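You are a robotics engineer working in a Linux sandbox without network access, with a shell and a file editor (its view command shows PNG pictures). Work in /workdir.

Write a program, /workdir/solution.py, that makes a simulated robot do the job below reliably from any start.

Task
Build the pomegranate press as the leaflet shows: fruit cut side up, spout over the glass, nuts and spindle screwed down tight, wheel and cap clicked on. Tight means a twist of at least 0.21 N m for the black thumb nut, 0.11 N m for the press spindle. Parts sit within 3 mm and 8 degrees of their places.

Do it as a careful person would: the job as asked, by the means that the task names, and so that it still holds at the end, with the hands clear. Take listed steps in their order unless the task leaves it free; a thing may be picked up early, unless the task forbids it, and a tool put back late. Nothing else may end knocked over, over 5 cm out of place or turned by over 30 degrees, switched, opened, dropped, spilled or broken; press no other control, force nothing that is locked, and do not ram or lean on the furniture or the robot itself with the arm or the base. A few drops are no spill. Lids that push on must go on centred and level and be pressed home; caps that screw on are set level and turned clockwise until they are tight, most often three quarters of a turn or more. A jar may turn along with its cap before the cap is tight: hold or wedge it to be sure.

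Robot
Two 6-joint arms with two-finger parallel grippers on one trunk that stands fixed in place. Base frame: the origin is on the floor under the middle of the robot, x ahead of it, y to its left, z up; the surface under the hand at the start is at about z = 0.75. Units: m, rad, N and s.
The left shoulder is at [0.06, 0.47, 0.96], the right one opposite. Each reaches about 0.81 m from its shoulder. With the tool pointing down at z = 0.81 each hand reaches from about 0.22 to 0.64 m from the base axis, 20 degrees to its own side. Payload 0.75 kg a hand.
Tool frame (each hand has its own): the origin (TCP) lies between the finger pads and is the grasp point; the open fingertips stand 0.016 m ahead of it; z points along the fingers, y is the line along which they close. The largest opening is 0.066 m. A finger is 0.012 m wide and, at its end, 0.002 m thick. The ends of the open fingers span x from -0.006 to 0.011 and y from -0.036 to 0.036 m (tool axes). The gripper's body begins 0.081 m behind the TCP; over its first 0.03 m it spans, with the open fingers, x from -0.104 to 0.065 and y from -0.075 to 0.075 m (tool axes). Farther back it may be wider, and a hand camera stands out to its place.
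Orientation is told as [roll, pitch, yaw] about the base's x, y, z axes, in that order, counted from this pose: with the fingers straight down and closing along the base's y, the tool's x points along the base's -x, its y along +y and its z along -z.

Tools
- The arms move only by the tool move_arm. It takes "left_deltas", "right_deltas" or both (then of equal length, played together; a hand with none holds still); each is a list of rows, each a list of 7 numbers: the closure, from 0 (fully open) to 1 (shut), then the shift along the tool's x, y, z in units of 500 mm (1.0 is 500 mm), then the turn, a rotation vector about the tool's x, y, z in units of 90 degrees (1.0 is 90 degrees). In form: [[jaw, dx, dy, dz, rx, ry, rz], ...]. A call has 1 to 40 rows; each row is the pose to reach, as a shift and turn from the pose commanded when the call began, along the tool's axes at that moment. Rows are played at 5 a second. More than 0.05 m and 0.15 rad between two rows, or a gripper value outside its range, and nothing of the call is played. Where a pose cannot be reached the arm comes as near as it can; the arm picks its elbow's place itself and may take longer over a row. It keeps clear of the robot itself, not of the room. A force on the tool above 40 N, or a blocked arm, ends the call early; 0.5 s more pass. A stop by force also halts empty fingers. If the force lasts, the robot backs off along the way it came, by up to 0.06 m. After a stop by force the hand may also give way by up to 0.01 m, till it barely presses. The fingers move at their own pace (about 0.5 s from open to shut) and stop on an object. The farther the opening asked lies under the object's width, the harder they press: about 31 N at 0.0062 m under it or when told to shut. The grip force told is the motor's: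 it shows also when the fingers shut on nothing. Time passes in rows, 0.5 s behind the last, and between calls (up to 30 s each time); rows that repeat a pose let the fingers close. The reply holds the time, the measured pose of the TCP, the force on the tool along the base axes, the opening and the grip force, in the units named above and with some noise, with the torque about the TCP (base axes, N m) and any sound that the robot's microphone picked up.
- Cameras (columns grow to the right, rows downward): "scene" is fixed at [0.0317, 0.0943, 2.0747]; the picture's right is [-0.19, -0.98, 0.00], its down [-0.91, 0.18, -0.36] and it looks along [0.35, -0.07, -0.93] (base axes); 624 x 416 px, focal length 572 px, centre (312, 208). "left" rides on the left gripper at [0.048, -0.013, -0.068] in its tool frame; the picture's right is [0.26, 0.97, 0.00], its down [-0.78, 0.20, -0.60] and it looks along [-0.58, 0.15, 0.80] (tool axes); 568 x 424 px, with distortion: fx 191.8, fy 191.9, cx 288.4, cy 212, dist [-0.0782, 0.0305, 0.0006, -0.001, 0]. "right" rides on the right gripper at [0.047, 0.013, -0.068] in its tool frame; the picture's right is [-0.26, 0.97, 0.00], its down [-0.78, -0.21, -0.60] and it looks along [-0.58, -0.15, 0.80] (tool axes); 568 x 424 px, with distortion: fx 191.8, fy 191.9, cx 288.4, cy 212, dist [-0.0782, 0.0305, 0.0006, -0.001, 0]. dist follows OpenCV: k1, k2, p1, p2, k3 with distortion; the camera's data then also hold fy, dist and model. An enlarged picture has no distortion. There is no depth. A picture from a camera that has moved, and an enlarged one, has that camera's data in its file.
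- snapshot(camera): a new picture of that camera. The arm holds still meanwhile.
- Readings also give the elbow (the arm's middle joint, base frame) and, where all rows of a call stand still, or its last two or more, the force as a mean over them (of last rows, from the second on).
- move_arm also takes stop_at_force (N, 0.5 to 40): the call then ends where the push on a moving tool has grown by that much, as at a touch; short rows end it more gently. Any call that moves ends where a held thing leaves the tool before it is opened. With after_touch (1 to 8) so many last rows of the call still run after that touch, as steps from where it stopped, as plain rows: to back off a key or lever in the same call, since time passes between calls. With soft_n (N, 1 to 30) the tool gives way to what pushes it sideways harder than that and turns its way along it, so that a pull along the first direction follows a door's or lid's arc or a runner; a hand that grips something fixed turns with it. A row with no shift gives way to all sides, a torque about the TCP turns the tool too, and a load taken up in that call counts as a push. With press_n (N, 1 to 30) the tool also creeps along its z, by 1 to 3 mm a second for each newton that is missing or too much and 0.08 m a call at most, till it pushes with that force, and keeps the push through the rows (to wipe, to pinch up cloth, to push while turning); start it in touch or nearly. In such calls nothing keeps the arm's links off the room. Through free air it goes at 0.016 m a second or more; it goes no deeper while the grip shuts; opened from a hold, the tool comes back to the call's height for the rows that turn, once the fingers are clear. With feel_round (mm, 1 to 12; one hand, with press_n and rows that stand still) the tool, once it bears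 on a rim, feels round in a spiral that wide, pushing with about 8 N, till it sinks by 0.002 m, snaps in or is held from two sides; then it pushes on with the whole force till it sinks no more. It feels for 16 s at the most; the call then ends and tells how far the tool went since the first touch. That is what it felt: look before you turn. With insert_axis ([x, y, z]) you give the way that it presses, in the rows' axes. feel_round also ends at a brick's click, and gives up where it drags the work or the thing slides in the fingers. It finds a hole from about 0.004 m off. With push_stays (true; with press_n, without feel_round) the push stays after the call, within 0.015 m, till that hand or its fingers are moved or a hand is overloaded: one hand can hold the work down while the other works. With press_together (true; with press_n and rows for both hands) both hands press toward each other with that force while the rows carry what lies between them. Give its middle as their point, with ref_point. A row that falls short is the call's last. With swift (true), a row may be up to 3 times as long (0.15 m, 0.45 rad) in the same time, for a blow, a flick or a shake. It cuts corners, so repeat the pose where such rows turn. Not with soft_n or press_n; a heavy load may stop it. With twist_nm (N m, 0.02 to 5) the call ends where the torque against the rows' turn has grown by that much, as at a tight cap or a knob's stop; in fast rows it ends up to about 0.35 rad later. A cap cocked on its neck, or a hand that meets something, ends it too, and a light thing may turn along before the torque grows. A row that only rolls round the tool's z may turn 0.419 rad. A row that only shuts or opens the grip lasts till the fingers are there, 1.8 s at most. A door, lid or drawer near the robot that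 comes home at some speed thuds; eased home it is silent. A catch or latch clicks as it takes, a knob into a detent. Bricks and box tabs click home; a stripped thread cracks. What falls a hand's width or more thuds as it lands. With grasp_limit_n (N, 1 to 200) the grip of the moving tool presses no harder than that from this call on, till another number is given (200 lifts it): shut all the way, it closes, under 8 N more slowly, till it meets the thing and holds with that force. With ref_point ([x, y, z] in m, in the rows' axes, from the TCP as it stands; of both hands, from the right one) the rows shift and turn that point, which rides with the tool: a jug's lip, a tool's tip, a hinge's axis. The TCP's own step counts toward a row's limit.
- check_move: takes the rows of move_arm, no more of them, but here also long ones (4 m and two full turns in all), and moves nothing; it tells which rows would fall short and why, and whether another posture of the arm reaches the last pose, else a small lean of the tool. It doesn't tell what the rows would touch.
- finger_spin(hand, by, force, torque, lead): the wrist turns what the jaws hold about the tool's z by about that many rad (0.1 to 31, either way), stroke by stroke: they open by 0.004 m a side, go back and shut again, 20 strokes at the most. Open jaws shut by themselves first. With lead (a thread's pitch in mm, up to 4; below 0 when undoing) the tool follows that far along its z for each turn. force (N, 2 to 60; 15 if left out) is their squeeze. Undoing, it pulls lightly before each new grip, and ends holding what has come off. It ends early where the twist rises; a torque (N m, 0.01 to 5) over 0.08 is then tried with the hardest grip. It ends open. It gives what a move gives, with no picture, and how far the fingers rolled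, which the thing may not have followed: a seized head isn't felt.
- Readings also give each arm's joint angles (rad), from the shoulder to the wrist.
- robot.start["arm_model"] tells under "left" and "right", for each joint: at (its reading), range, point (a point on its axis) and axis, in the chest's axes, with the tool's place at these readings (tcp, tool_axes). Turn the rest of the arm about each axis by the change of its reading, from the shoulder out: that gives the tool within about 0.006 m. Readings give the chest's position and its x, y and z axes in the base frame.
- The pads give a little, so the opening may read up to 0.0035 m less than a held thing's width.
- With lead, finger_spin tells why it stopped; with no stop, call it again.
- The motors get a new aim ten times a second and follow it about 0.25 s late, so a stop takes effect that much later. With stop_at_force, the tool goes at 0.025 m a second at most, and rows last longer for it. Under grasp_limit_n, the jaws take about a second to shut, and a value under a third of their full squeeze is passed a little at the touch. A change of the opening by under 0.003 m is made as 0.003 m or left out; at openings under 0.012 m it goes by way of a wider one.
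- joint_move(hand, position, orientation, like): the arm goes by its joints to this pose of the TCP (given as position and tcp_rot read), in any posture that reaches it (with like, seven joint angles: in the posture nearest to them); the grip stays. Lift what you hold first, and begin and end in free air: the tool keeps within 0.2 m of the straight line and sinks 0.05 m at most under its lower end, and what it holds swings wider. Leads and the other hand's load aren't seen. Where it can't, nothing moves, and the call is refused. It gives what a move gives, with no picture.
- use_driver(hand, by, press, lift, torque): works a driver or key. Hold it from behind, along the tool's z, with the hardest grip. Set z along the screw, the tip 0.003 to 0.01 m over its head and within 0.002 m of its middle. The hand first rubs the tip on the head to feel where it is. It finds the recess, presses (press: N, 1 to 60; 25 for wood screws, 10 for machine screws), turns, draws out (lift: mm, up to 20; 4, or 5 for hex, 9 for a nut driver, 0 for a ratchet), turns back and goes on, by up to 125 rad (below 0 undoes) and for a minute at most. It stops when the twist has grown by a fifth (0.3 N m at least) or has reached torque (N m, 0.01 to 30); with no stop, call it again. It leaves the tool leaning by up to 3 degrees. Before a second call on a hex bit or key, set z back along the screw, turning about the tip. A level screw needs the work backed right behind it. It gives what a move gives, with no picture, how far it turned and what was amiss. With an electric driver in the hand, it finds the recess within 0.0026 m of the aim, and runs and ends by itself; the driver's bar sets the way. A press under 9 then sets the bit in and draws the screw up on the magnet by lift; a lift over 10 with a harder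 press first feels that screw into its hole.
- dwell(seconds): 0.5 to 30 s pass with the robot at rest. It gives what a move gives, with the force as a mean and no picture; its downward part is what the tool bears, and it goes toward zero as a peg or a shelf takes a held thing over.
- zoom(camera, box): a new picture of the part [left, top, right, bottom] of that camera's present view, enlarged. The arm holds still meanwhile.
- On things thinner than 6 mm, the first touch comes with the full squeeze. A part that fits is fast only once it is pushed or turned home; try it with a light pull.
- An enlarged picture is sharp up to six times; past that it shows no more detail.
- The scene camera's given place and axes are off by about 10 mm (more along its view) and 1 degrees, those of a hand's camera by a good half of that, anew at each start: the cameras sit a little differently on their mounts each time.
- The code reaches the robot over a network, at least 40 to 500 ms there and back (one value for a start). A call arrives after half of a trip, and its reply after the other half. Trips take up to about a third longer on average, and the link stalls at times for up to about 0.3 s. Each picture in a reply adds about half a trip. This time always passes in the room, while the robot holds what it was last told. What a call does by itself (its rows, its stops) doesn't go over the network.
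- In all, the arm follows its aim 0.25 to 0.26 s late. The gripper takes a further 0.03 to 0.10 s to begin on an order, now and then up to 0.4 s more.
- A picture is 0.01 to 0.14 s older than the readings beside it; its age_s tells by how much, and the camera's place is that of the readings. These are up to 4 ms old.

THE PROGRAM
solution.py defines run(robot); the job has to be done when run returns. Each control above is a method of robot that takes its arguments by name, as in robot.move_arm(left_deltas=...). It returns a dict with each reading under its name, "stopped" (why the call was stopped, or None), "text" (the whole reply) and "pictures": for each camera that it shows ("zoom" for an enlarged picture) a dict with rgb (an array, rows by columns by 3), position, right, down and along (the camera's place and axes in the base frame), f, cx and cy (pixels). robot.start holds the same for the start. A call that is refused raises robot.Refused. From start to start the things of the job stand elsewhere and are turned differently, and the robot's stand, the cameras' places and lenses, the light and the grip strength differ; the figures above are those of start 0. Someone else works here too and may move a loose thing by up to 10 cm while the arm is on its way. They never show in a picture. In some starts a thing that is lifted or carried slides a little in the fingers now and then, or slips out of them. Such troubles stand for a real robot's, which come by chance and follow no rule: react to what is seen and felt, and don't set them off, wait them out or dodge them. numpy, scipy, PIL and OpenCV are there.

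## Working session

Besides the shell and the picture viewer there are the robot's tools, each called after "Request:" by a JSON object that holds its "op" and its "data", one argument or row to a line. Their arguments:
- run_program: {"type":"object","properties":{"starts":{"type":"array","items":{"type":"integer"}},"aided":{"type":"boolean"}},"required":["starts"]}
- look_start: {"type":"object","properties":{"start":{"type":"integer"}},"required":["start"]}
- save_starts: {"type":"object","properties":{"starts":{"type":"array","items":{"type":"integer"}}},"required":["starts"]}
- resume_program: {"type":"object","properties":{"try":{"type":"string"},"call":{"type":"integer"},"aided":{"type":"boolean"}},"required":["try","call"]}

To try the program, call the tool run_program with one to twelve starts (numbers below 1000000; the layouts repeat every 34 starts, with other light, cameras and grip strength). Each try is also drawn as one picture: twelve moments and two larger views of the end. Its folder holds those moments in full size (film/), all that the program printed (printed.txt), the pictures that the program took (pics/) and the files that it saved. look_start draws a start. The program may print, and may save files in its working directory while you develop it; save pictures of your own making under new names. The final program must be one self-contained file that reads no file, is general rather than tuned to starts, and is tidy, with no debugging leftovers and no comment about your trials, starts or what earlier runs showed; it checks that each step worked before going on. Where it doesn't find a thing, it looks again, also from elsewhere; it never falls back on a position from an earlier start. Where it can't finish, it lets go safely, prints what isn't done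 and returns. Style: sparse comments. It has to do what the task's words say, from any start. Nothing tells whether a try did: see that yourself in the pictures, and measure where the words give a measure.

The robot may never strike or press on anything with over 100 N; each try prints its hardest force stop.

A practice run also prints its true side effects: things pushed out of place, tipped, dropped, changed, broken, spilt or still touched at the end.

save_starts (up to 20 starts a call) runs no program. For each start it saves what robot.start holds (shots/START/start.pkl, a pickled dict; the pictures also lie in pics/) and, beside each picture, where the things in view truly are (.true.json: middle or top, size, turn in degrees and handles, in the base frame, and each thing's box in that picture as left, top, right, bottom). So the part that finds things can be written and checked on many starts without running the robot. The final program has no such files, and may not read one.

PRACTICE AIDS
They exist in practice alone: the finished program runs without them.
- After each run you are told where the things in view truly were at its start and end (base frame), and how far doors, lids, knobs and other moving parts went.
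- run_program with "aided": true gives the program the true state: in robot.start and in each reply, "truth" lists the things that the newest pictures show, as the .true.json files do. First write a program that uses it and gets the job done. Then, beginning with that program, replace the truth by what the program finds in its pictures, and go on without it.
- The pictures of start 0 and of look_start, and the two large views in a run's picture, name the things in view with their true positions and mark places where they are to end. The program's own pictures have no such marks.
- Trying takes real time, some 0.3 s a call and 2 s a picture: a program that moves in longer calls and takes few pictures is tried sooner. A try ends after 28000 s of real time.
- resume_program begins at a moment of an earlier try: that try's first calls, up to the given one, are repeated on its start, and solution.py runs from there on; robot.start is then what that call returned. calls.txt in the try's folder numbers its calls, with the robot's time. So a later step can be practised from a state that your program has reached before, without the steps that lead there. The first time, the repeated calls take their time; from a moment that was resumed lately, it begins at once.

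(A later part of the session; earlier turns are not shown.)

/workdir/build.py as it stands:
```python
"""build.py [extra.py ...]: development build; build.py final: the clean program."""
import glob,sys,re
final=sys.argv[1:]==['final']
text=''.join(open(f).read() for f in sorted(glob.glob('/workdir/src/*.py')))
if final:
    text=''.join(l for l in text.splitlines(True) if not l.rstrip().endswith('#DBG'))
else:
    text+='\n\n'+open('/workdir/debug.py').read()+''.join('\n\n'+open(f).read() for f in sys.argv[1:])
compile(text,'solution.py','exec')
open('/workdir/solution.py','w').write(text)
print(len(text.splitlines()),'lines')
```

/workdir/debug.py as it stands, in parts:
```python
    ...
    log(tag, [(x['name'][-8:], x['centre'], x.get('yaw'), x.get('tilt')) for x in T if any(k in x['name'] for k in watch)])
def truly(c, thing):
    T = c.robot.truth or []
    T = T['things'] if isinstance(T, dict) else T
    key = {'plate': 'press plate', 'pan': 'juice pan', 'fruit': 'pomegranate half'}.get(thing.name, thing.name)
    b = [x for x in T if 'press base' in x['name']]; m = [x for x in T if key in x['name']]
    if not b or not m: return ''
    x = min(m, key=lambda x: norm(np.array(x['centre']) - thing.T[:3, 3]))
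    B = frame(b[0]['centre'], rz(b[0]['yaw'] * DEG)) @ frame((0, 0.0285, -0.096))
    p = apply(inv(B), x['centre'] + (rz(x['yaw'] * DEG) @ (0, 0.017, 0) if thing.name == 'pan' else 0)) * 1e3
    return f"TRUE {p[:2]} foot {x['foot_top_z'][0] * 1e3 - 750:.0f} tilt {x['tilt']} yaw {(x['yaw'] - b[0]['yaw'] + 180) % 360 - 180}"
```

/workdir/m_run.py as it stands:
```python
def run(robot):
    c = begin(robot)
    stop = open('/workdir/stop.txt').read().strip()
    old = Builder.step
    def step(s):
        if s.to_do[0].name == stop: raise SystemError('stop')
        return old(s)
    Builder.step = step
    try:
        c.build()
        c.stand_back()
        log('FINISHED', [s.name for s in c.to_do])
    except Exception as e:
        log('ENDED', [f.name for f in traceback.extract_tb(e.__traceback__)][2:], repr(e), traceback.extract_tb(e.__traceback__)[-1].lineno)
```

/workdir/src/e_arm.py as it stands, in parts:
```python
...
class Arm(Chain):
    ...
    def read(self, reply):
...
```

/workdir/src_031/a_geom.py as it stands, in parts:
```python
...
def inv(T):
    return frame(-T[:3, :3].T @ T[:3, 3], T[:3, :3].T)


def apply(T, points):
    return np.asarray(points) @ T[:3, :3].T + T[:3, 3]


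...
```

```bash
cd /workdir && cat src/j2_fit.py src/j3_screw.py
```

```text
# ---------------------------------------------------------------- fitting parts into their seats

class Fitter(Mover):
    """Lowers parts into their seats on the press and checks how they sit."""

    def vantage(self, arm, T, near):
        """Joint readings over a pose of the tool that show the most of the press next to some obstacles; and those points."""
        shape, _ = self.assembly(self.base)
        eye = apply(inv(self.base.T), apply(T, arm.mount[:3, 3]) + 0.03 * UP)
        points = shape.edges(eye, 2 * MM)[0]
        gaps = np.maximum(distances(apply(self.base.T, points), near, False), 0)
        keep = np.flatnonzero(gaps < gaps.min() + 0.06)
        keep = keep[~shape.hides(points[keep], eye)]
        points, weights = apply(self.base.T, points[keep]), np.exp((gaps[keep].min() - gaps[keep]) / 0.018)
        over = self.lookout(arm, T, 0)
        obstacles, options, steps = self.obstacles(), [(-1, over)], np.linspace(-0.044, 0.044, 5)
        for shift in itertools.product(steps, steps, (0.015, 0.04)):
            q = arm.readings(shifted(T, shift), over)
            if q is not None and all(clearance(arm, p, obstacles, arm.opening, arm.load()) > gap for p, gap in ((q, 0.01), ((q + over) / 2, 0.004))):
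                local, lens = apply(inv(arm.tool(q)), points), arm.mount[:3, 3]
                hidden = fingers(arm.opening, 2).hides(local, lens) | Posed(arm.held.kind.shape, arm.held.pose).hides(local, lens)
                options.append((weights[arm.covers(local) & ~hidden].sum() / weights.sum() - 4 * norm(shift), q))
        worth, q = max(options, key=lambda option: option[0])
        log(f"  vantage {worth:.2f} {(arm.tool(q) - T)[:3, 3] * 1e3}")  #DBG
        return q, points[weights > 0.3]

    def fit_in(self, arm, seat, turn):
        """Lowers the held thing into its seat; where it meets a rim, it measures anew and tries a little aside."""
        thing = arm.held

        def tool(height):
            return shifted(self.base.T @ seat.start() @ frame(R=rz(turn)), UP * height + aside) @ inv(thing.pose)

        for attempt, radius in enumerate((0, 0, 1.1, 1.1, 1.1, 1.9, 1.9, 1.9)):
            aside = radius * MM * heading(2.2 * attempt)
            q, focus = self.vantage(arm, tool(seat.rise + HOVER), thing.obstacles(tool(seat.rise) @ thing.pose))
            self.travel(arm, q, gap=0.003 if attempt else 0.01)
            self.sight_press(arm, views=[self.sight_held(arm), arm.look(focus, 1.3)])
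            arm.line(tool(seat.rise + HOVER), 0.012)
            arm.settle(tool(seat.rise + 1.5 * MM), thing.pose[:3, 3], rise=HOVER)
            if self.lower(arm, seat, tool, attempt):
                return
            arm.line(tool(seat.rise + HOVER), 0.008)
        raise Trouble(f"the {thing.name} does not go into its place")

    def lower(self, arm, seat, tool, attempt):
        """Takes the held thing from just over its seat down into it; tells whether it has got there."""
        rim = min(seat.rise, 7 * MM)
        entry = seat.rise - rim
        if rim and self.sink(arm, tool(entry), 0 if entry else 3 * MM, 0.003) > max(0.57 * rim, 2.5 * MM):
            return seat.click and attempt >= 2 and self.press_home(arm, feel_round=4)
        if seat.click:
            return self.press_home(arm)
        if entry and not self.slide_down(arm, tool(0), np.clip(seat.rise / 3, 3 * MM, 7.5 * MM)):
            return False
        if seat.loose:
            arm.settle(tool(1.0 * MM), arm.held.pose[:3, 3], slack=1.2 * MM, tries=7)
        return True

    def slide_down(self, arm, goal, within):
        """Goes on down as long as it gets anywhere, since a stop by force may be only the joints' friction."""
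        height, depth = arm.T[2, 3] - goal[2, 3], 1.5 * MM
        while True:
            before, height = height, self.sink(arm, goal, depth, 0.006, stop_at_force=22)
            if height < within or before - height < 2 * MM or depth > 4 * MM:
                return height < within
            depth += 0 if arm.reply["stopped"] else 4 * MM

    def press_home(self, arm, **options):
        """Pushes the held thing straight down, harder each time, till it clicks."""
        down = [float(v) for v in -UP @ arm.T[:3, :3]]
        for force in (12, 20, 28):
            rows = [[arm.jaw, 0, 0, 0, 0, 0, 0]] * 12
            arm.took(self.robot.move_arm(**{arm.side + "_deltas": rows}, press_n=force, insert_axis=down, **options))
            log(f"  press {force} at {(inv(self.base.T) @ arm.held.T)[:3, 3] * 1e3} {arm.force} {said(arm.reply)}")  #DBG
            if "click" in arm.reply["text"]:
                return True
            if options and (inv(self.base.T) @ arm.held.T)[2, 3] > arm.held.seat.at[2] + arm.held.seat.rise - 2 * MM:
                break
            options = {}
        return False

    def inspect(self, arm, thing, wanted):
        """Measures a thing that has been let go on the press; tells whether it sits as it should."""
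        arm.line(arm.tool(self.lookout(arm, arm.T, 0.025, thing)))
        thing.pose = level(frame(wanted[:3, 3], thing.pose[:3, :3]), wanted[2, 3])
        view = self.aim(arm, thing, 8 * MM)
        self.sight_press(arm, views=[view], skip=thing)
        fit = self.sight(arm, thing, [2, 2, 2], [1.5, 1.5, 3 if thing.kind.symmetry else 0.01], view)
        if fit.score < 0.2:
            thing.lose("has not stayed in its place")
        thing.T = fit.T
        log(f"seated {thing.name} {mmdeg(offset(wanted, thing.pose))[:3]} tilt {tilt_of(thing.pose) / DEG:.1f} yaw {thing.askew() / DEG:.1f} at {thing.pose[:3, 3] * 1e3} {truly(self, thing)}")  #DBG
        return abs(thing.pose[2, 3] - wanted[2, 3]) < 2.8 * MM and tilt_of(thing.pose) < 5 * DEG

    def centre(self, arm, thing, grip):
        """Shifts and turns a thing that has play in its seat till it is in the middle; tells whether it sits well."""
        seat = thing.seat
        for _ in range(3):
            gap = seat.pose()[:2, 3] - thing.pose[:2, 3]
            if (norm(gap) < 1.3 * MM or not seat.loose) and abs(thing.askew()) < 3 * DEG:
                break
            goal = self.base.T @ nudged(thing.pose, np.r_[gap, 1.5 * MM, 0, 0, -thing.askew()])
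            self.reach_round(arm, thing, grip)
            self.close_on(arm, thing, grip)
            arm.settle(goal @ inv(thing.pose), thing.pose[:3, 3], slack=1.2 * MM, tries=7)
            self.put(arm, self.base)
            if not self.inspect(arm, thing, seat.start()):
                return False
        return norm(thing.pose[:2, 3] - seat.at[:2]) < (2.6 if seat.loose else 3.5) * MM and abs(thing.askew()) < 6 * DEG


# ---------------------------------------------------------------- screwing

WRIST_TRAVEL = 2.7


class Thread:
    """How far a screwed part goes down its thread and how far in one turn (mm), and the twist that it gets."""

    def __init__(self, travel, lead, twist):
        self.travel, self.lead, self.twist = travel * MM, lead * MM, twist


class Fastener(Fitter):
    """Screws things down."""

    def take_upright(self, thing):
        """Brings an upright hand round a thing that sits on the press, and tells which arm that is."""
        source = self.stances(thing, thing.T, 0.015, True)
        options = [(price, a, arm) for arm in self.arms for price, a in source.options(arm, 0.0, 1)]
        if not options:
            raise Trouble(f"no hand can stand upright over the {thing.name}")
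        _, azimuth, arm = min(options, key=lambda option: option[0])
        self.grasp(arm, thing, (azimuth, 0.0, 1))
        return arm

    def wind_back(self, arm, thing, start):
        """Turns the open hand back to a reading of the wrist, and centres it on the thing again."""
        arm.set_jaw(thing.kind.width + 0.012)
        arm.roll(-start - arm.sign * arm.q[5], 0.4)
        goal = thing.T @ grip_pose(thing.kind, 0, 0, 1)
        gap = arm.stray(goal, (0, 0, 0))
        if norm(gap[:2]) > 1.5 * MM or abs(gap[2]) > 2.5 * MM:
            arm.settle(goal @ frame(R=rz(yaw_of(inv(goal) @ arm.T))), within=0.8 * MM, slack=1.5 * MM, tries=3)

    def twist(self, arm, thing, angle, step, lead, force, torque):
        """Grips the thing and turns it clockwise; tells whether the torque was reached, and how far it went."""
        arm.set_jaw(0, force)
        if abs(arm.opening - thing.kind.width) > 5 * MM:
            raise Trouble(f"the fingers did not close on the {thing.name}")
        turn = arm.roll(angle, step, lead, twist_nm=torque)
        log(f"  twist {torque} turned {turn:.2f} z {(arm.T[2, 3] - TABLE) * 1e3:.1f} {arm.reply[arm.side + '_torque'][2]} {said(arm.reply)[:70]}")  #DBG
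        return "torque" in str(arm.reply["stopped"]), turn

    def screw_down(self, thing, seat):
        """Turns a thing down its thread stroke by stroke, and then tight."""
        thread, bottom = seat.thread, seat.at[2]
        arm, firm = self.take_upright(thing), 0
        for _ in range(int(2 * thread.travel / thread.lead) + 8):
            self.wind_back(arm, thing, 1.0 if firm else WRIST_TRAVEL)
            if firm:
                stopped, turn = self.twist(arm, thing, 0.6, 0.025, 0, 200, thread.twist)
            else:
                stopped, turn = self.twist(arm, thing, 2 * WRIST_TRAVEL, 0.3, thread.lead, 15, 0.1)
            thing.pose[2, 3] = max(bottom, thing.pose[2, 3] - turn / math.tau * thread.lead)
            firm = firm + 1 if stopped else 0
            if firm == 3:
                break
        self.release(arm, thing)
        if not self.inspect(arm, thing, raised(seat.pose(), thing.pose[2, 3] - bottom if firm < 3 else 0)) or firm < 3:
            raise Trouble(f"the {thing.name} is not screwed down tight")
```

```bash
cd /workdir && cat src/k_job.py
```

```text
# ---------------------------------------------------------------- the job

class Seat:
    """A part's place on the base, and how far above where it is let go it begins to engage (mm).

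    `over` names the parts on which it is centred, wherever they have come to sit; a `loose` seat does not centre it.
    """

    def __init__(self, name, at, rise, over=(), loose=False, thread=None, click=False):
        self.name, self.at, self.rise = name, np.array(at) * MM, rise * MM
        self.over, self.loose, self.thread, self.click = over, loose, thread, click
        self.guides, self.started = [], None
        self.steps = self.setbacks = 0

    def pose(self):
        centres = [thing.pose[:2, 3] for thing in self.guides] + [self.at[:2]]
        return frame((*np.mean(centres, 0), self.at[2]))

    def start(self):
        """Where the part is let go: in its place, or at the start of its thread."""
        return raised(self.pose(), self.thread.travel if self.thread else 0)


def seats():
    return [Seat("glass", (0, RING_Y, 15.8), 4.2, loose=True),
            Seat("strainer", (0, RING_Y, 45.8), 12, ["glass"], loose=True),
            Seat("pan", (0, 0, 72), 7),
            Seat("disc", (0, 0, 76), 7, ["pan"]),
            Seat("fruit", (0, 0, 85), 0, ["disc"], loose=True),
            Seat("basket", (0, 0, 76), 35, ["disc"], loose=True),
            Seat("plate", (0, 0, 111.2), 15, ["basket"], loose=True),
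            *[Seat("column", (x, 0, 15.8), 176.4) for x in (-ROD_X, ROD_X)],
            Seat("crossbar", (0, 0, 155.8), 36.4),
            *[Seat("washer", (x, 0, 169.8), 22.4) for x in (-ROD_X, ROD_X)],
            *[Seat("nut", (x, 0, 173.8), 10.9, thread=Thread(7.5, 1.25, 0.3)) for x in (-ROD_X, ROD_X)],
            Seat("spindle", (0, 0, 144), 28, ["crossbar"], thread=Thread(10.2, 1.7, 0.18)),
            Seat("wheel", (0, 0, 198), 11, ["crossbar"], click=True),
            Seat("cap", (0, 0, 211), 7, ["crossbar"], click=True)]


class Builder(Fastener):
    """Works through the leaflet's steps."""

    def __init__(self, robot):
        super().__init__(robot)
        self.to_do = seats()

    def candidates(self, seat):
        """The thing that sits badly in a seat, or else the loose ones that fit it."""
        things = [t for t in self.named(seat.name) if t.parent is not self.base or t.seat is seat]
        if all(t.T is None for t in things):
            self.search(things[0])
        return [t for t in things if t.parent is self.base] or [t for t in things if t.T is not None]

    def plan(self, seat):
        """The thing for a seat, the way to take it, and the spot where it changes hands or grip, if it has to."""
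        random = np.random.default_rng(seat.steps)

        def best(source, target):
            ways = carries(self.arms, source, target)
            return sorted(ways, key=lambda way: way.price + 0.3 * seat.setbacks * random.normal())[:1]

        goal, options = self.base.T @ seat.start(), []
        ends = {t: (self.source(t), self.stances(t, goal, seat.rise + HOVER + 2 * MM, True)) for t in self.candidates(seat)}
        for thing, (source, target) in ends.items():
            options += [(way.price, thing, way, None) for way in best(source, target)]
        if min([9] + [option[0] for option in options]) > 5:
            for thing, (source, target) in ends.items():
                for spot in self.spots(thing, goal[:3, 3]):
                    stop = self.stances(thing, spot, 0.02)
                    onward = best(stop, target)
                    for first, second in itertools.product(onward and best(source, stop), onward):
                        options.append((2 + max(first.price, second.price) + 0.3 * min(first.price, second.price), thing, first, spot))
        if not options:
            raise Trouble(f"no way is found to bring the {seat.name} to its place")
        log(f"plan {seat.name} {sorted((round(float(o[0]), 1), o[3] is None) for o in options)[:4]}")  #DBG
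        return min(options, key=lambda option: option[0])[1:]

    def install(self, seat):
        """Does the next piece of work on a seat; tells whether its part is in place for good."""
        seat.guides = [self.named(name)[0] for name in seat.over]
        if seat.started is not None and seat.started.parent is self.base:
            self.screw_down(seat.started, seat)
            return True
        thing, way, spot = self.plan(seat)
        if spot is not None:
            self.move_over(way, thing, spot)
            return False
        self.pick(way.arm, thing, way.grip)
        thing.seat, seat.started = seat, None
        self.fit_in(way.arm, seat, way.turn)
        self.put(way.arm, self.base)
        if not (self.inspect(way.arm, thing, seat.start()) and self.centre(way.arm, thing, way.grip)):
            raise Trouble(f"the {thing.name} does not sit right")
        seat.started = thing
        return seat.thread is None

    def step(self):
        self.let_go()
        if self.rack is None:
            return self.get_bearings()
        self.take_stock()
        if self.headroom(self.base.T) < 0 and all(t.parent is not self.base for t in self.named("column")):
            self.bring_base_nearer()
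        elif self.install(self.to_do[0]):
            self.to_do.pop(0)

    def build(self):
        while self.to_do and self.to_do[0].setbacks < 7 and self.to_do[0].steps < 20:
            seat = self.to_do[0]
            seat.steps += 1
            try:
                self.step()
            except (Trouble, self.robot.Refused) as trouble:
                print(f"Setback with the {seat.name}: {trouble}")
                log("TROUBLE", trouble)  #DBG
                seat.setbacks += 1
            checkpoint(self)  #DBG

    def unload(self):
        """Lowers whatever is still held till it bears on something, and opens the hand."""
        for arm in self.arms:
            if arm.held is not None:
                self.sink(arm, raised(arm.T, TABLE - apply(arm.T, arm.load())[:, 2].min()), 0, 0.006, stop_at_force=18)
                self.put(arm, None)

    def stand_back(self):
        for action in (self.let_go, self.unload, self.make_room):
            try:
                action()
            except (Trouble, self.robot.Refused) as trouble:
                print(f"While standing back: {trouble}")


def run(robot):
    builder = Builder(robot)
    try:
        builder.build()
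    finally:
        builder.stand_back()
    if builder.to_do:
        print("Not done:", ", ".join(seat.name for seat in builder.to_do))
    else:
        print("The press is built.")
```

```bash
cd /workdir && python - <<'E'
s=open('debug.py').read()
s=s.replace("def truly(c, thing):\n","def truly(c, thing):\n    try: return _truly(c, thing)\n    except Exception as e: return 'TRUE? ' + repr(e)\ndef _truly(c, thing):\n")
s=s.replace("apply(inv(B), x['centre'] + (","apply(inv(B), np.array(x['centre']) + (")
open('debug.py','w').write(s)
E
python build.py m_run.py; ls runs/035_start0 | head -30; ./L 035_start0 30; cat L
```

```text
2468 lines
calls.txt
film
film.png
k
log.txt
pics
printed.txt
solution.py
state129.pkl
state169.pkl
state66.pkl
state97.pkl
  sink [ 1.  -2.   2.3 -0.9 -0.3  0.2]
=== checkpoint 129 cpu 35 next glass
  base 0.63 [ 0.1 -0.   0.1 -0.   0.   0. ]
  rack 0.76 [-0.1  0.  -0.3  0.   0.   0. ]
stand [370. -24.] way []
drag [(np.float64(0.11), 32, np.float64(0.97)), (np.float64(0.13), 22, np.float64(0.97))]
  sight press score 0.56 n 437 surprise 0.5 [-0.3 -0.1  1.2  0.   0.1 -0.2]
settle 2 [ 0.5 -0.1  5.3 -0.3 -0.4  0.1]
  sight press score 0.52 n 479 surprise 0.4 [1.  1.  1.  0.1 0.  0.2]
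settle 0 [-1.   0.1 -1.7 -0.2  0.1  0.3]
  hauled [10.4  1.8  0.   0.   0.  -1.1]
  hauled [-0.7  0.5  0.   0.   0.  -0.5]
  sight press score 0.58 n 451 surprise 0.4 [ 0.6 -1.2  0.8  0.2  0.  -0.7]
=== checkpoint 169 cpu 45 next glass
  base 0.60 [-0.1 -1.1  0.9 -0.   0.   0.1]
  rack 0.75 [-0.   0.  -0.3  0.   0.   0. ]
plan glass [(0.3, True)]
pick glass left az 315 tilt 0 1
  sight glass score 0.61 n 517 surprise 4.4 [-0.7  0.2  2.4  0.1  0.4 -0. ]
settle 1 [-0.1  0.4  1.  -0.1  0.1  0.1]
settle 1 [ 0.4  0.3  0.   0.1 -0.2 -0.1]
  vantage 0.89 [-0.  0. 15.]
  sight glass score 0.68 n 494 surprise 0.1 [ 0.1 -0.2 -0.  -0.2  0.4  0. ]
  sight press score 0.49 n 1805 surprise 1.0 [ 0.8 -0.3  1.2 -0.1  0.1  0.2]
settle 2 [ 0.2  0.2  1.5 -0.5 -0.2  0.2]
  sink [ 0.6 -1.2  1.1 -0.1 -0.  -0. ]
settle 6 [-0.2  1.1 -0.1  0.3  0.1  0. ]
  sight press score 0.55 n 1214 surprise 0.7 [-0.5 -0.3  1.2 -0.1  0.2  0. ]
  sight glass score 0.57 n 553 surprise 0.6 [ 0.3 -1.   1.1  0.  -0.   0. ]
ENDED ['step', 'step', 'install', 'inspect', 'truly'] TypeError('can only concatenate list (not "int") to list') 2448
#!/bin/bash
# L run [n]: short log
grep -v '\[k' /workdir/runs/$1/log.txt | grep -v '^    [lr]' | tail -${2:-60} | cut -c1-200
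```

```bash
cd /workdir && cat src/h_cell.py src/i_skills.py
```

```text
# ---------------------------------------------------------------- the workplace

TRUNK = np.array([[0, 0, 0.18, 0.7, 0, 0, 0, 0.85, 1, 0]] + [[0.06, y, 0, 0, 0.1, 0, 0, 1.04, 1, 0] for y in (-0.47, 0.47)])
PARTS = ["glass", "strainer", "pan", "disc", "fruit", "basket", "plate", "column", "column", "crossbar",
         "washer", "washer", "nut", "nut", "spindle", "wheel", "cap"]


class Cell:
    """Knows the arms, the cameras and where the things are."""

    def __init__(self, robot):
        self.robot = robot
        self.arms = [Arm(robot, side) for side in HANDS]
        self.camera = FixedCamera(robot.start["pictures"]["scene"])
        self.calibration = Calibration([*self.arms, self.camera])
        self.base = Thing("base")
        self.things = [self.base]
        self.clutter, self.rack, self.ground = TRUNK, None, None

    def obstacles(self, *without):
        standing = [t for t in self.things if t.T is not None and t.holder is None and t not in without]
        return np.vstack([self.clutter] + [t.obstacles() for t in standing])

    def rest(self, arm):
        return arm.readings(hand_pose((0.15, -0.62 * arm.sign, 1.08), -0.9 * arm.sign, 0))

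    def park(self, arm):
        if norm(arm.q - self.rest(arm)) > 0.1:
            self.travel(arm, self.rest(arm), False)

    def travel(self, arm, goal, alone=True, **options):
        for other in self.arms:
            if alone and other is not arm:
                self.park(other)
        legs = route(arm, arm.q, goal, self.obstacles(), arm.opening, arm.load(), **options)
        if legs is None:
            raise Trouble(f"no free way for the {arm.side} arm")
        arm.follow(legs)

    def make_room(self):
        for arm in self.arms:
            up, _ = lifted(arm, arm.q, 1.06)
            up = up or [arm.q]
            arm.follow([up, list(np.linspace(up[-1], self.rest(arm), 40))])

    def viewpoints(self, arm, place, marks):
        """Joint readings, well above everything near a place, from which the hand's camera shows these marks."""
        random, found, hand = np.random.default_rng(1), [], fingers(FULL_OPENING, 3)
        for _ in range(4000):
            point = place + random.uniform((-0.26, -0.22, 0.25), (0, 0.22, 0.32))
            T = hand_pose(point, random.uniform(-2.2, 2.2), random.uniform(-35, 50) * DEG)
            q = arm.readings(T) if 0.28 < point[0] < 0.6 else None
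            if q is None or q[2] < 0.6 or abs(q[3]) > 1.3 or abs(q[5]) > 2.6 or q[4] < 0.4:
                continue
            local = apply(inv(arm.camera(q)[0]), marks)
            if (np.abs(local[:, :2]) < (0.95, 0.75) * local[:, 2:]).all():
                if hand.hides(apply(inv(T), marks), arm.mount[:3, 3]).mean() < 0.1:
                    found.append(q)
        return [q for q in found[:200] if clearance(arm, q, self.obstacles(), FULL_OPENING) > 0.04]

    def sight_base(self, arm):
        calibration, place = self.calibration, len(self.calibration.places) - 1
        T, doubt = calibration.places[place], calibration.doubt(arm, arm.q, place)
        blur = 2 * norm(doubt[:3]).max()
        view = arm.look(np.vstack([apply(T, BASE.corners) + d for d in np.r_[np.eye(3), -np.eye(3)] * blur]), 1.05)
        fit = locate([(view, arm.blockers())], BASE, T, doubt, 6)
        keep(view, [(BASE, fit.T)], "cal")  #DBG
        log(f"sight {arm.side} score {fit.score:.2f} n {fit.count} surprise {fit.surprise:.1f} {mmdeg(offset(T, fit.T))}")  #DBG
        if fit.score < 0.32 or fit.count < 60:
            return False
        calibration.add(arm, arm.q, place, view, fit)
        self.base.T = calibration.places[place]
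        return True

    def sight_fingers(self, arm):
        shape = Shape(*fingers(arm.opening).solids[::2])
        view = arm.look(apply(arm.T, [(x, y, z) for x in (-0.01, 0.02) for y in (-0.045, 0.045) for z in (-0.015, 0.02)]))
        fit = locate([(view, ())], shape, arm.T, self.calibration.doubt(arm, arm.q, None))
        keep(view, [(shape, fit.T)], "fingers")  #DBG
        log(f"fingers {arm.side} score {fit.score:.2f} n {fit.count} surprise {fit.surprise:.1f} {mmdeg(offset(arm.T, fit.T))}")  #DBG
        if fit.score > 0.4:
            self.calibration.add(arm, arm.q, None, view, fit)

    def calibrate(self, arm, views=7):
        """Looks at the base from the postures that tell the most about the arm's errors."""
        calibration, done = self.calibration, 0
        options = self.viewpoints(arm, self.base.T[:3, 3], apply(self.base.T, self.base.kind.skin[::9]))

        def worth(q):
            C, target, J = calibration.chain_of(arm, q, len(calibration.places) - 1)
            far = norm(C[:3, 3] - target[:3, 3]) / 0.3
            J = np.linalg.solve(spread(0.5 * far ** 2, 0.15 * far), J)
            return np.linalg.slogdet(np.eye(6) + J @ calibration.covariance @ J.T)[1] - 0.2 * norm(q - arm.q)

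        for _ in range(min(views + 5, len(options))):
            q = options.pop(max(range(len(options)), key=lambda k: worth(options[k])))
            self.travel(arm, q, gap=0.035)
            done += self.sight_base(arm)
            if done in (4, 6):
                self.sight_fingers(arm)
            if done == views:
                return calibration.weed()
        raise Trouble(f"the {arm.side} camera does not find the base")

    def get_bearings(self):
        self.make_room()
        view = overview(self.robot, self.camera)
        fit = find_base(TopView(view))
        if fit is None:
            raise Trouble("the base is not to be seen")
        self.calibration.new_place(fit.T)
        self.calibration.add(self.camera, None, len(self.calibration.places) - 1, view, fit)
        self.base.T = self.calibration.places[-1]
        for arm in self.arms:
            self.calibrate(arm)
        self.rack = Thing("rack", level(find_rack(self.look_over()).T))
        self.things += [self.rack] + [Thing(name) for name in PARTS]
        for name, seats in RACK_SEATS.items():
            for thing, at in zip(self.named(name), seats):
                thing.mount(self.rack, frame(np.array(at) * MM))

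    def named(self, name):
        return [thing for thing in self.things if thing.name == name]

    def look_over(self):
        for arm in self.arms:
            self.park(arm)
        view = overview(self.robot, self.camera)
        keep(view, [], "over")  #DBG
        return TopView(view)

    def assembly(self, carrier, skip=None):
        """The shape of the base or the rack with all that sits on it, and those things."""
        things = [t for t in self.things if t.parent is carrier and t is not skip]
        return Shape(*carrier.kind.shape.solids, *[Posed(t.kind.shape, t.pose) for t in things]), things

    def follow_up(self, top, carrier, finder):
        """Notices when the base or the rack has been moved."""
        shape, _ = self.assembly(carrier)
        fit = top.fit(shape, level(carrier.T), shift=3, turn=1)
        log(f"  {carrier.name} {fit.score:.2f} {mmdeg(offset(level(carrier.T), fit.T))}")  #DBG
        anew = finder(top) if fit.score < 0.4 else None
        if anew is not None:
            anew = top.fit(shape, level(anew.T), shift=3, turn=1)
            log(f"  {carrier.name} anew {anew.score:.2f} {mmdeg(offset(level(carrier.T), anew.T))}")  #DBG
            fit = anew if anew.score > fit.score + 0.1 else fit
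        move = offset(carrier.T, fit.T)
        if fit.score > 0.3 and (norm(move[:2]) > 5 * MM or abs(move[5]) > 2 * DEG):
            carrier.T = level(fit.T)

    def search(self, thing):
        """Looks for a thing with the hands' cameras, first where the press and the rack hide the table from above."""
        eye, known = self.camera.nominal[:3, 3], [t for t in self.things if t.T is not None]
        behind = [level(t.T)[:3, 3] + 0.11 * unit((t.T[:3, 3] - eye) * (1, 1, 0)) for t in (self.base, self.rack)]
        for place in behind + [np.array([0.48, y, TABLE]) for y in (0.35, 0.05, -0.25)]:
            marks = place + [0.06 * heading(a) for a in range(6)]

            def worth(option):
                C = option[0].camera(option[1])[0]
                hidden = np.any([t.kind.shape.hides(apply(inv(t.T), marks), apply(inv(t.T), C[:3, 3])) for t in known], 0)
                return unit(C[:3, 3] - place)[2] - C[2, 2] - hidden.mean()

            options = [(arm, q) for arm in self.arms for q in self.viewpoints(arm, place + (0.1, 0, 0), marks)[:40]]
            if options:
                arm, q = max(options, key=worth)
                self.travel(arm, q, gap=0.035)
                view = arm.look(place + 2.5 * (marks - place))
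                keep(view, [], "search")  #DBG
                for found in survey(TopView(view), [thing], known):
                    thing.T = found.T
                    return
        raise Trouble(f"the {thing.name} is not to be seen")

    def take_stock(self):
        """Finds the loose parts anew; one that is hidden from above is taken to be where it was last seen."""
        top = self.look_over()
        self.follow_up(top, self.base, find_base)
        self.follow_up(top, self.rack, find_rack)
        loose = [t for t in self.things if t.name in PARTS and t.parent is None]
        known = [t for t in self.things if t not in loose]
        found, hidden = survey(top, loose, known), top.cover([t for t in known if t is not self.rack])
        self.clutter, self.ground = np.vstack([TRUNK, find_clutter(top, known + found)]), Ground(top)
        pairs = [(1 if old.T is None else norm(offset(old.T, new.T)[:3]), old, new)
                 for old in loose for new in found if old.name == new.name]
        for _, old, new in sorted(pairs, key=lambda pair: pair[0]):
            if old in loose and new in found:
                old.T = new.T
                loose.remove(old)
                found.remove(new)
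        for thing in loose:
            if thing.T is not None and hidden[top.cover([thing], 0)].sum() < 0.25 * top.cover([thing], 0).sum():
                thing.T = None
            log(f"not found {thing.name} {thing.T is not None}")  #DBG

    def blockers(self, arm, *skip):
        return arm.blockers() + [(t.kind.shape, t.T) for t in self.things if t.T is not None and t not in skip]

    def aim(self, arm, thing, margin):
        corners = apply(thing.T, thing.kind.skin)
        return arm.look(np.vstack([corners + d for d in np.r_[np.eye(3), -np.eye(3)] * margin]), 1.05)

    def sight(self, arm, thing, shift, turn, view=None, axes=None):
        """Fits a thing to a picture of the hand's camera; shift and turn tell how sure its pose is."""
        view = view or self.aim(arm, thing, 2.5 * max(shift) * MM)
        doubt = lever(apply(thing.T, (0, 0, thing.kind.at)), thing.T[:3, 3]) @ spread(shift, turn, axes)
        sights = [(view, self.blockers(arm, thing))]
        fit = locate(sights, thing.kind.shape, thing.T, doubt)
        if fit.score < 0.5:
            wider = locate(sights, thing.kind.shape, thing.T, 4 * doubt, 8)
            log(f"  wider {fit.score:.2f} {wider.score:.2f} n {fit.count} {wider.count} {mmdeg(offset(fit.T, wider.T))}")  #DBG
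            fit = wider if wider.score > fit.score + 0.15 and wider.count > 0.6 * fit.count else fit
        keep(view, [(thing.kind.shape, fit.T)], thing.name)  #DBG
        log(f"  sight {thing.name} score {fit.score:.2f} n {fit.count} surprise {fit.surprise:.1f} {mmdeg(offset(thing.T, fit.T))}")  #DBG
        return fit

    def sight_press(self, arm, shift=2.0, turn=0.4, views=(), skip=None):
        """Measures the base, with all that is built on it, where the hand's camera sees it now."""
        shape, built = self.assembly(self.base, skip)
        views = [self.aim(arm, self.base, 2 * shift * MM), *views]
        blockers = self.blockers(arm, self.base, *built)
        prior, middle = level(self.base.T), self.base.T[:3, 3] + 0.1 * UP
        doubt = lever(middle, prior[:3, 3]) @ spread([shift, shift, 2], [0.4, 0.4, turn])
        fit = locate([(view, blockers) for view in views], shape, prior, doubt, 2)
        [keep(view, [(shape, fit.T)], "press") for view in views[::2]]  #DBG
        log(f"  sight press score {fit.score:.2f} n {fit.count} surprise {fit.surprise:.1f} {mmdeg(offset(prior, fit.T))}")  #DBG
        if fit.score < 0.25:
            raise Trouble("the press is not where it was")
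        self.base.T = fit.T


# ---------------------------------------------------------------- taking and setting down

HOVER = 6 * MM


def resting_poses(thing):
    """The ways in which a thing may be left on the table, at the origin."""
    kind = thing.kind
    if thing.name != "spindle" and not (thing.name == "column" and lies(thing.T)):
        return [frame((0, 0, TABLE), rz(yaw)) for yaw in np.arange(0, kind.symmetry or 0.1, 30 * DEG)]
    slope = math.asin(thing.T[2, 2]) if abs(thing.T[2, 2]) < 0.25 else 10 * DEG * (thing.name == "spindle")
    poses = [lying((0, 0, 0), yaw, slope, kind) for yaw in np.arange(8) * math.pi / 4]
    return [raised(T, TABLE - apply(T, kind.skin)[:, 2].min()) for T in poses]


class Handler(Cell):
    """Takes things and sets them down."""

    def lookout(self, arm, T, height, thing=None):
        """Joint readings for a look from over a pose of the tool: this high, or higher to take in the thing."""
        best = q = arm.readings(T)
        if q is None:
            raise Trouble("a pose is out of reach")
        for rise in (height / 2, *(height + np.arange(6) * 0.015)):
            leg, _ = lifted(arm, q, T[2, 3] + rise)
            if leg is None:
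                break
            best = leg[-1]
            if rise >= height and (thing is None or arm.covers(apply(inv(arm.tool(best)) @ thing.T, thing.kind.skin)).all()):
                break
        return best

    def find_close(self, arm, thing):
        """Measures a thing that is about to be taken; tells how far it is from where it was thought to be."""
        before = thing.T
        if lies(before):
            return self.find_lying_close(arm, thing)
        turn = 3 if thing.kind.symmetry else 0.01
        lean = 0.3 if thing.parent is None else 1.5
        fit = self.sight(arm, thing, [5, 5, 1.5], [lean, lean, turn])
        if fit.score < 0.25:
            thing.lose()
        thing.T = fit.T if thing.parent else level(fit.T, fit.T[2, 3])
        return norm(offset(before, fit.T)[:2])

    def find_lying_close(self, arm, thing):
        kind, before = thing.kind, thing.T
        view = self.aim(arm, thing, 0.015)
        centre = [*apply(before, (0, 0, kind.at)), math.atan2(before[1, 2], before[0, 2]), math.asin(before[2, 2])]
        fit = match_metal([(view, view.steeliness(2.5))], kind, centre, [5 * MM, 5 * MM, 3 * MM, 8 * DEG, 6 * DEG])
        keep(view, [(kind.shape, fit.T)], thing.name)  #DBG
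        log(f"  lying {thing.name} score {fit.score:.2f} tilt {tilt_of(fit.T) / DEG:.0f} {mmdeg(offset(before, fit.T))}")  #DBG
        if fit.score < 0.3:
            thing.lose()
        thing.T = fit.T
        return norm(offset(before, fit.T)[:2])

    def grasp(self, arm, thing, grip):
        """Looks closely at a thing and brings the open fingers round it."""
        goal = thing.T @ grip_pose(thing.kind, *grip)
        over = thing.obstacles()[:, 7].max() - goal[2, 3] + 0.022
        if arm.jaw > 0:
            arm.set_jaw(FULL_OPENING)
        self.travel(arm, self.lookout(arm, goal, over + 0.015 + 0.03 * max(grip[1], 0), thing))
        if self.find_close(arm, thing) > 0.012:
            raise Trouble(f"the {thing.name} has shifted")
        self.reach_round(arm, thing, grip)

    def reach_round(self, arm, thing, grip):
        goal = thing.T @ grip_pose(thing.kind, *grip)
        over = thing.obstacles()[:, 7].max() - goal[2, 3] + 0.022
        arm.set_jaw(thing.kind.ajar if thing.parent is self.base else thing.kind.open)
        for T in (raised(goal, over - 0.002), raised(goal, over - 0.008)):
            if arm.readings(T, arm.q) is not None:
                arm.line(T)
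                break
        arm.settle(raised(goal, arm.T[2, 3] - goal[2, 3]), within=1.0 * MM, slack=4 * MM, tries=3)
        arm.line(raised(goal, 1.0 * MM), 0.008)
        arm.settle(goal, within=0.8 * MM, slack=1.2 * MM, tries=4)

    def close_on(self, arm, thing, grip):
        kind, width = thing.kind, thing.kind.width if grip[2] else 16 * MM
        arm.set_jaw(0, kind.force)
        if not max(width - 5 * MM, 0.4 * width) < arm.opening < width + 5 * MM:
            self.release(arm, thing)
            raise Trouble(f"the fingers did not close on the {thing.name}")
        thing.mount(arm)
        thing.pose[1, 3] -= apply(thing.pose, rz(grip[0]) @ (0, grip[2] * kind.aside, kind.at))[1]
        arm.held, arm.gripped = thing, arm.opening

    def pick(self, arm, thing, grip):
        log(f"pick {thing.name} {arm.side} az {grip[0] / DEG:.0f} tilt {grip[1] / DEG:.0f} {grip[2]}")  #DBG
        rise = self.rise_of(thing)
        self.grasp(arm, thing, grip)
        self.close_on(arm, thing, grip)
        goal = raised(arm.T, rise)
        arm.line(goal, 0.008)
        if goal[2, 3] - arm.T[2, 3] > 3 * MM:
            arm.settle(goal, within=2 * MM, slack=3 * MM, tries=2)

    def rise_of(self, thing):
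        """How far a thing has to go straight up to come free."""
        if thing.parent is self.rack:
            return (0.045 if thing.name == "column" else 0.008) + HOVER
        return 0.012 if thing.parent is None else max(thing.seat.start()[2, 3] + thing.seat.rise - thing.pose[2, 3], 0) + HOVER

    def withdraw(self, arm, thing):
        height = thing.obstacles()[:, 7].max() + 0.022
        for T in (raised(arm.T, max(height - arm.T[2, 3], 0.005)), raised(arm.T, 0.012)):
            if arm.readings(T, arm.q) is not None:
                return arm.line(T, 0.012)

    def sight_held(self, arm):
        thing = arm.held
        view = self.aim(arm, thing, 8 * MM)
        fit = self.sight(arm, thing, [1.5, 0.5, 1.5], [3 if thing.kind.aside else 1, 3, 1.5], view, arm.T[:3, :3])
        if fit.score < 0.2:
            raise Trouble(f"the {thing.name} does not sit in the fingers as it should")
        thing.T = fit.T
        return view

    def put(self, arm, parent):
        thing, arm.held = arm.held, None
        thing.mount(parent)
        self.release(arm, thing)

    def release(self, arm, thing):
        arm.set_jaw(thing.kind.ajar)
        arm.relax()
        self.withdraw(arm, thing)
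        arm.set_jaw(FULL_OPENING)

    def sink(self, arm, goal, depth, speed, **options):
        """Lowers the tool toward `depth` under the goal; tells how far above the goal it has stayed."""
        leg = arm.leg(arm.q, raised(goal, -depth))
        if leg is None:
            raise Trouble("the way down is out of reach")
        arm.follow([leg], speed, free=False, **options)
        log(f"  sink {mmdeg(-arm.stray(goal, (0, 0, 0.01)))}")  #DBG
        return arm.T[2, 3] - goal[2, 3]

    def set_down(self, arm, T):
        """Stands the held thing on the table."""
        thing = arm.held
        self.travel(arm, self.lookout(arm, raised(T, 0.012) @ inv(thing.pose), 0.015))
        if not lies(T):
            self.sight_held(arm)
        goal = T @ inv(thing.pose)
        arm.line(raised(goal, 5 * MM), 0.012)
        self.sink(arm, goal, 3.5 * MM, 0.003)
        self.put(arm, None)
        thing.T = thing.T if lies(T) else level(thing.T)

    def spots(self, thing, near, avoid=None, count=10):
        """Free poses on the table for a thing, well apart, and as near to a point as may be."""
        step = 4 * MM
        grid = np.stack(np.meshgrid(np.arange(0.2, 0.7, step), np.arange(-0.5, 0.6, step), indexing="ij"), -1)
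        points = np.c_[grid.reshape(-1, 2), np.full(grid[..., 0].size, TABLE)]
        others = self.obstacles(thing) if avoid is None else np.vstack([self.obstacles(thing), avoid])
        others[:, 6] = 0
        inland, bare = self.ground(points)
        room = np.float32(np.min([distances(points, others, False), inland + 0.004, bare + 0.014], 0).reshape(grid.shape[:2]))
        attitudes, found = resting_poses(thing), []
        for T in attitudes:
            footprint = np.zeros((81, 81), np.uint8)
            for skin in thing.kind.skins:
                cv2.fillConvexPoly(footprint, cv2.convexHull(np.int32(apply(T, skin)[:, 1::-1] / step + 40.5)), 1)
            free = cv2.erode(room, footprint, borderValue=0)
            price = np.where(free > 0.015, norm(grid - near[:2]) + 3 * np.maximum(0.04 - free, 0), np.inf)
            for _ in range(max(count // len(attitudes), count // 3)):
                if price.min() < np.inf:
                    spot = grid[np.unravel_index(price.argmin(), price.shape)]
                    found.append(shifted(T, (*spot, 0)))
                    price[norm(grid - spot) < 0.045] = np.inf
        return found

    def stances(self, thing, T, rise, seat=False):
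        return Stances(thing, T, rise, self.obstacles(thing), seat)

    def source(self, thing):
        return self.stances(thing, thing.T, self.rise_of(thing), thing.parent is self.base)

    def move_over(self, carry, thing, spot):
        self.pick(carry.arm, thing, carry.grip)
        self.set_down(carry.arm, spot @ frame(R=rz(carry.turn)))

    def put_away(self, arm):
        """Leaves the held thing on a free spot of the table, with the grip that it has."""
        thing, options = arm.held, []
        for spot in self.spots(thing, arm.T[:3, 3]):
            stances = self.stances(thing, spot, 0.02)
            for turn in np.arange(0, math.tau, thing.kind.symmetry or 15 * DEG):
                options.append((stances.price(arm, frame(R=rz(turn)) @ inv(thing.pose)), spot @ frame(R=rz(turn))))
        price, spot = min(options, key=lambda option: option[0], default=(math.inf, None))
        if price == math.inf:
            raise Trouble(f"there is no place to put the {thing.name} down")
        self.set_down(arm, spot)

    def let_go(self):
        """Gets both hands empty and up from the things."""
        for arm in self.arms:
            if arm.held is None and arm.jaw > 0:
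                arm.set_jaw(min(arm.opening + 0.01, FULL_OPENING))
                arm.relax()
                arm.follow([lifted(arm, arm.q, max(1.0, arm.T[2, 3]))[0] or [arm.q, arm.q]])
                arm.set_jaw(FULL_OPENING)
        for arm in self.arms:
            if arm.held is not None:
                self.put_away(arm)
```

Request:
{"op": "run_program", "data": {
  "starts": [0,3,7],
  "aided": true
}}

```text
start 0: the program ran to its end; ended at 2092 s after 1532 calls; force stops 0; side effects: none; picture: runs/036_start0/film.png
truly, at the start (base frame, m): red press base middle [0.505, 0.005, 0.846], turned -95.0 degrees; small juice glass middle [0.382, 0.265, 0.771], turned 33.0 degrees; small steel strainer middle [0.345, -0.037, 0.761], turned 24.0 degrees; steel juice pan middle [0.503, 0.194, 0.76], turned -165.0 degrees; white drain disc middle [0.73, 0.274, 0.754], turned 107.0 degrees; pomegranate half middle [0.371, 0.162, 0.763], turned 133.0 degrees; perforated press basket middle [0.358, 0.353, 0.775], turned -76.0 degrees; black press plate middle [0.496, 0.364, 0.765], turned 66.0 degrees; red crossbar middle [0.399, -0.231, 0.763], turned -78.0 degrees; press column middle [0.527, -0.154, 0.83], turned -89.0 degrees; brass washer middle [0.474, -0.17, 0.77], turned -89.0 degrees; press column middle [0.528, -0.209, 0.83], turned -89.0 degrees; brass washer middle [0.475, -0.23, 0.77], turned -89.0 degrees; black thumb nut middle [0.609, -0.141, 0.758], turned -152.0 degrees; black thumb nut middle [0.312, -0.152, 0.758], turned 76.0 degrees; press spindle middle [0.618, -0.278, 0.762], turned 153.0 degrees
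truly, at the end (base frame, m): red press base middle [0.344, -0.023, 0.846], turned -91.0 degrees; small juice glass middle [0.289, -0.023, 0.787], turned 75.0 degrees; small steel strainer middle [0.29, -0.023, 0.806], turned -40.0 degrees; steel juice pan middle [0.356, -0.024, 0.832], turned -91.0 degrees; white drain disc middle [0.373, -0.025, 0.83], turned 45.0 degrees; pomegranate half middle [0.372, -0.025, 0.848], turned 141.0 degrees; perforated press basket middle [0.373, -0.025, 0.851], turned -96.0 degrees; black press plate middle [0.374, -0.025, 0.877], turned 65.0 degrees; red crossbar middle [0.373, -0.023, 0.919], turned 89.0 degrees; press column middle [0.373, -0.095, 0.836], turned -90.0 degrees; brass washer middle [0.373, -0.095, 0.922], turned -90.0 degrees; press column middle [0.374, 0.049, 0.836], turned -150.0 degrees; brass washer middle [0.374, 0.049, 0.922], turned -113.0 degrees; black thumb nut middle [0.374, 0.049, 0.932], turned -122.0 degrees; black thumb nut middle [0.372, -0.095, 0.932], turned 63.0 degrees; press spindle middle [0.373, -0.023, 0.926], turned 142.0 degrees
Setback with the glass: the glass does not sit right
Setback with the basket: the basket does not go into its place
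Setback with the basket: the basket does not go into its place
Setback with the wheel: the wheel does not sit in the fingers as it should
Setback with the wheel: the wheel does not sit in the fingers as it should
Setback with the wheel: the wheel does not sit in the fingers as it should
Setback with the wheel: the wheel does not sit in the fingers as it should
Setback with the wheel: the wheel does not sit in the fingers as it should
Setback with the wheel: the wheel does not sit in the fingers as it should
Setback with the wheel: the wheel does not sit in the fingers as it should
While standing back: the wheel does not sit in the fingers as it should

start 3: the program ran to its end; ended at 1114 s after 713 calls; force stops 0; side effects: none; picture: runs/036_start3/film.png
truly, at the start (base frame, m): red press base middle [0.502, 0.0, 0.846], turned -90.0 degrees; small juice glass middle [0.312, 0.089, 0.771], turned 97.0 degrees; small steel strainer middle [0.635, -0.08, 0.761], turned 31.0 degrees; steel juice pan middle [0.555, 0.176, 0.76], turned -110.0 degrees; white drain disc middle [0.42, 0.324, 0.754], turned -21.0 degrees; pomegranate half middle [0.398, 0.192, 0.763], turned -39.0 degrees; perforated press basket middle [0.646, 0.354, 0.775], turned -69.0 degrees; black press plate middle [0.538, 0.314, 0.765], turned 165.0 degrees; red crossbar middle [0.41, -0.235, 0.763], turned -90.0 degrees; press column middle [0.517, -0.179, 0.83], turned -88.0 degrees; brass washer middle [0.465, -0.196, 0.77], turned -88.0 degrees; press column middle [0.519, -0.234, 0.83], turned -88.0 degrees; brass washer middle [0.467, -0.256, 0.77], turned -88.0 degrees; black thumb nut middle [0.627, -0.216, 0.758], turned 79.0 degrees; black thumb nut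 middle [0.324, -0.175, 0.758], turned 170.0 degrees; press spindle middle [0.364, -0.102, 0.762], turned -28.0 degrees
truly, at the end (base frame, m): red press base middle [0.351, 0.037, 0.846], turned -85.0 degrees; small juice glass middle [0.297, 0.033, 0.787], turned 103.0 degrees; small steel strainer middle [0.296, 0.032, 0.806], turned 6.0 degrees; steel juice pan middle [0.362, 0.038, 0.832], turned -82.0 degrees; white drain disc middle [0.379, 0.042, 0.83], turned -16.0 degrees; pomegranate half middle [0.379, 0.043, 0.848], turned -18.0 degrees; perforated press basket middle [0.379, 0.043, 0.851], turned -67.0 degrees; black press plate middle [0.378, 0.045, 0.877], turned 172.0 degrees; red crossbar middle [0.379, 0.039, 0.919], turned 94.0 degrees; press column middle [0.385, -0.033, 0.836], turned -78.0 degrees; brass washer middle [0.462, -0.198, 0.77], turned -87.0 degrees; press column middle [0.374, 0.112, 0.836], turned -136.0 degrees; brass washer middle [0.374, 0.111, 0.922], turned -140.0 degrees; black thumb nut middle [0.627, -0.216, 0.758], turned 79.0 degrees; black thumb nut middle [0.324, -0.175, 0.758], turned 170.0 degrees; press spindle middle [0.317, -0.106, 0.761], turned 1.0 degrees
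Setback with the washer: the press is not where it was
Setback with the washer: there is no place to put the washer down
Setback with the washer: there is no place to put the washer down
Setback with the washer: there is no place to put the washer down
Setback with the washer: there is no place to put the washer down
Setback with the washer: there is no place to put the washer down
Setback with the washer: there is no place to put the washer down
While standing back: there is no place to put the washer down
While standing back: the washer has left the fingers

start 7: the program ran to its end; ended at 1473 s after 894 calls; force stops 0; side effects: none; picture: runs/036_start7/film.png
truly, at the start (base frame, m): red press base middle [0.52, -0.002, 0.846], turned -100.0 degrees; small juice glass middle [0.301, 0.086, 0.771], turned -47.0 degrees; small steel strainer middle [0.323, 0.193, 0.761], turned 118.0 degrees; steel juice pan middle [0.567, 0.191, 0.76], turned -84.0 degrees; white drain disc middle [0.475, 0.332, 0.754], turned 150.0 degrees; pomegranate half middle [0.431, 0.174, 0.763], turned 177.0 degrees; perforated press basket middle [0.631, 0.346, 0.775], turned -38.0 degrees; black press plate middle [0.33, 0.294, 0.765], turned -58.0 degrees; red crossbar middle [0.437, -0.22, 0.763], turned -74.0 degrees; press column middle [0.593, -0.172, 0.83], turned -75.0 degrees; brass washer middle [0.545, -0.2, 0.77], turned -75.0 degrees; press column middle [0.607, -0.225, 0.83], turned -75.0 degrees; brass washer middle [0.561, -0.258, 0.77], turned -75.0 degrees; black thumb nut middle [0.33, -0.038, 0.758], turned 44.0 degrees; black thumb nut middle [0.322, -0.218, 0.758], turned -102.0 degrees; press spindle middle [0.683, -0.321,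 0.766], turned -14.0 degrees
truly, at the end (base frame, m): red press base middle [0.343, 0.035, 0.846], turned -87.0 degrees; small juice glass middle [0.289, 0.033, 0.787], turned -29.0 degrees; small steel strainer middle [0.289, 0.031, 0.806], turned 122.0 degrees; steel juice pan middle [0.355, 0.035, 0.832], turned -87.0 degrees; pomegranate half middle [0.371, 0.035, 0.848], turned 136.0 degrees; perforated press basket middle [0.371, 0.036, 0.851], turned -47.0 degrees; black press plate middle [0.372, 0.037, 0.877], turned -55.0 degrees; red crossbar middle [0.372, 0.037, 0.919], turned 93.0 degrees; press column middle [0.376, -0.035, 0.836], turned -56.0 degrees; brass washer middle [0.379, -0.014, 0.922], turned -65.0 degrees; brass washer middle [0.368, 0.109, 0.922], turned -68.0 degrees; black thumb nut middle [0.364, -0.111, 0.758], turned 45.0 degrees; black thumb nut middle [0.322, -0.218, 0.758], turned -102.0 degrees; press spindle middle [0.682, -0.321, 0.765], turned -14.0 degrees; black hand wheel middle [0.325, -0.32, 0.76], turned -152.0 degrees; red centre cap middle [0.311, -0.104, 0.757], turned -109.0 degrees
Setback with the washer: the right arm cannot go there
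Setback with the washer: there is no place to put the washer down
Setback with the washer: there is no place to put the washer down
Setback with the washer: there is no place to put the washer down
Setback with the washer: there is no place to put the washer down
Setback with the washer: there is no place to put the washer down
Setback with the washer: there is no place to put the washer down
While standing back: there is no place to put the washer down
```

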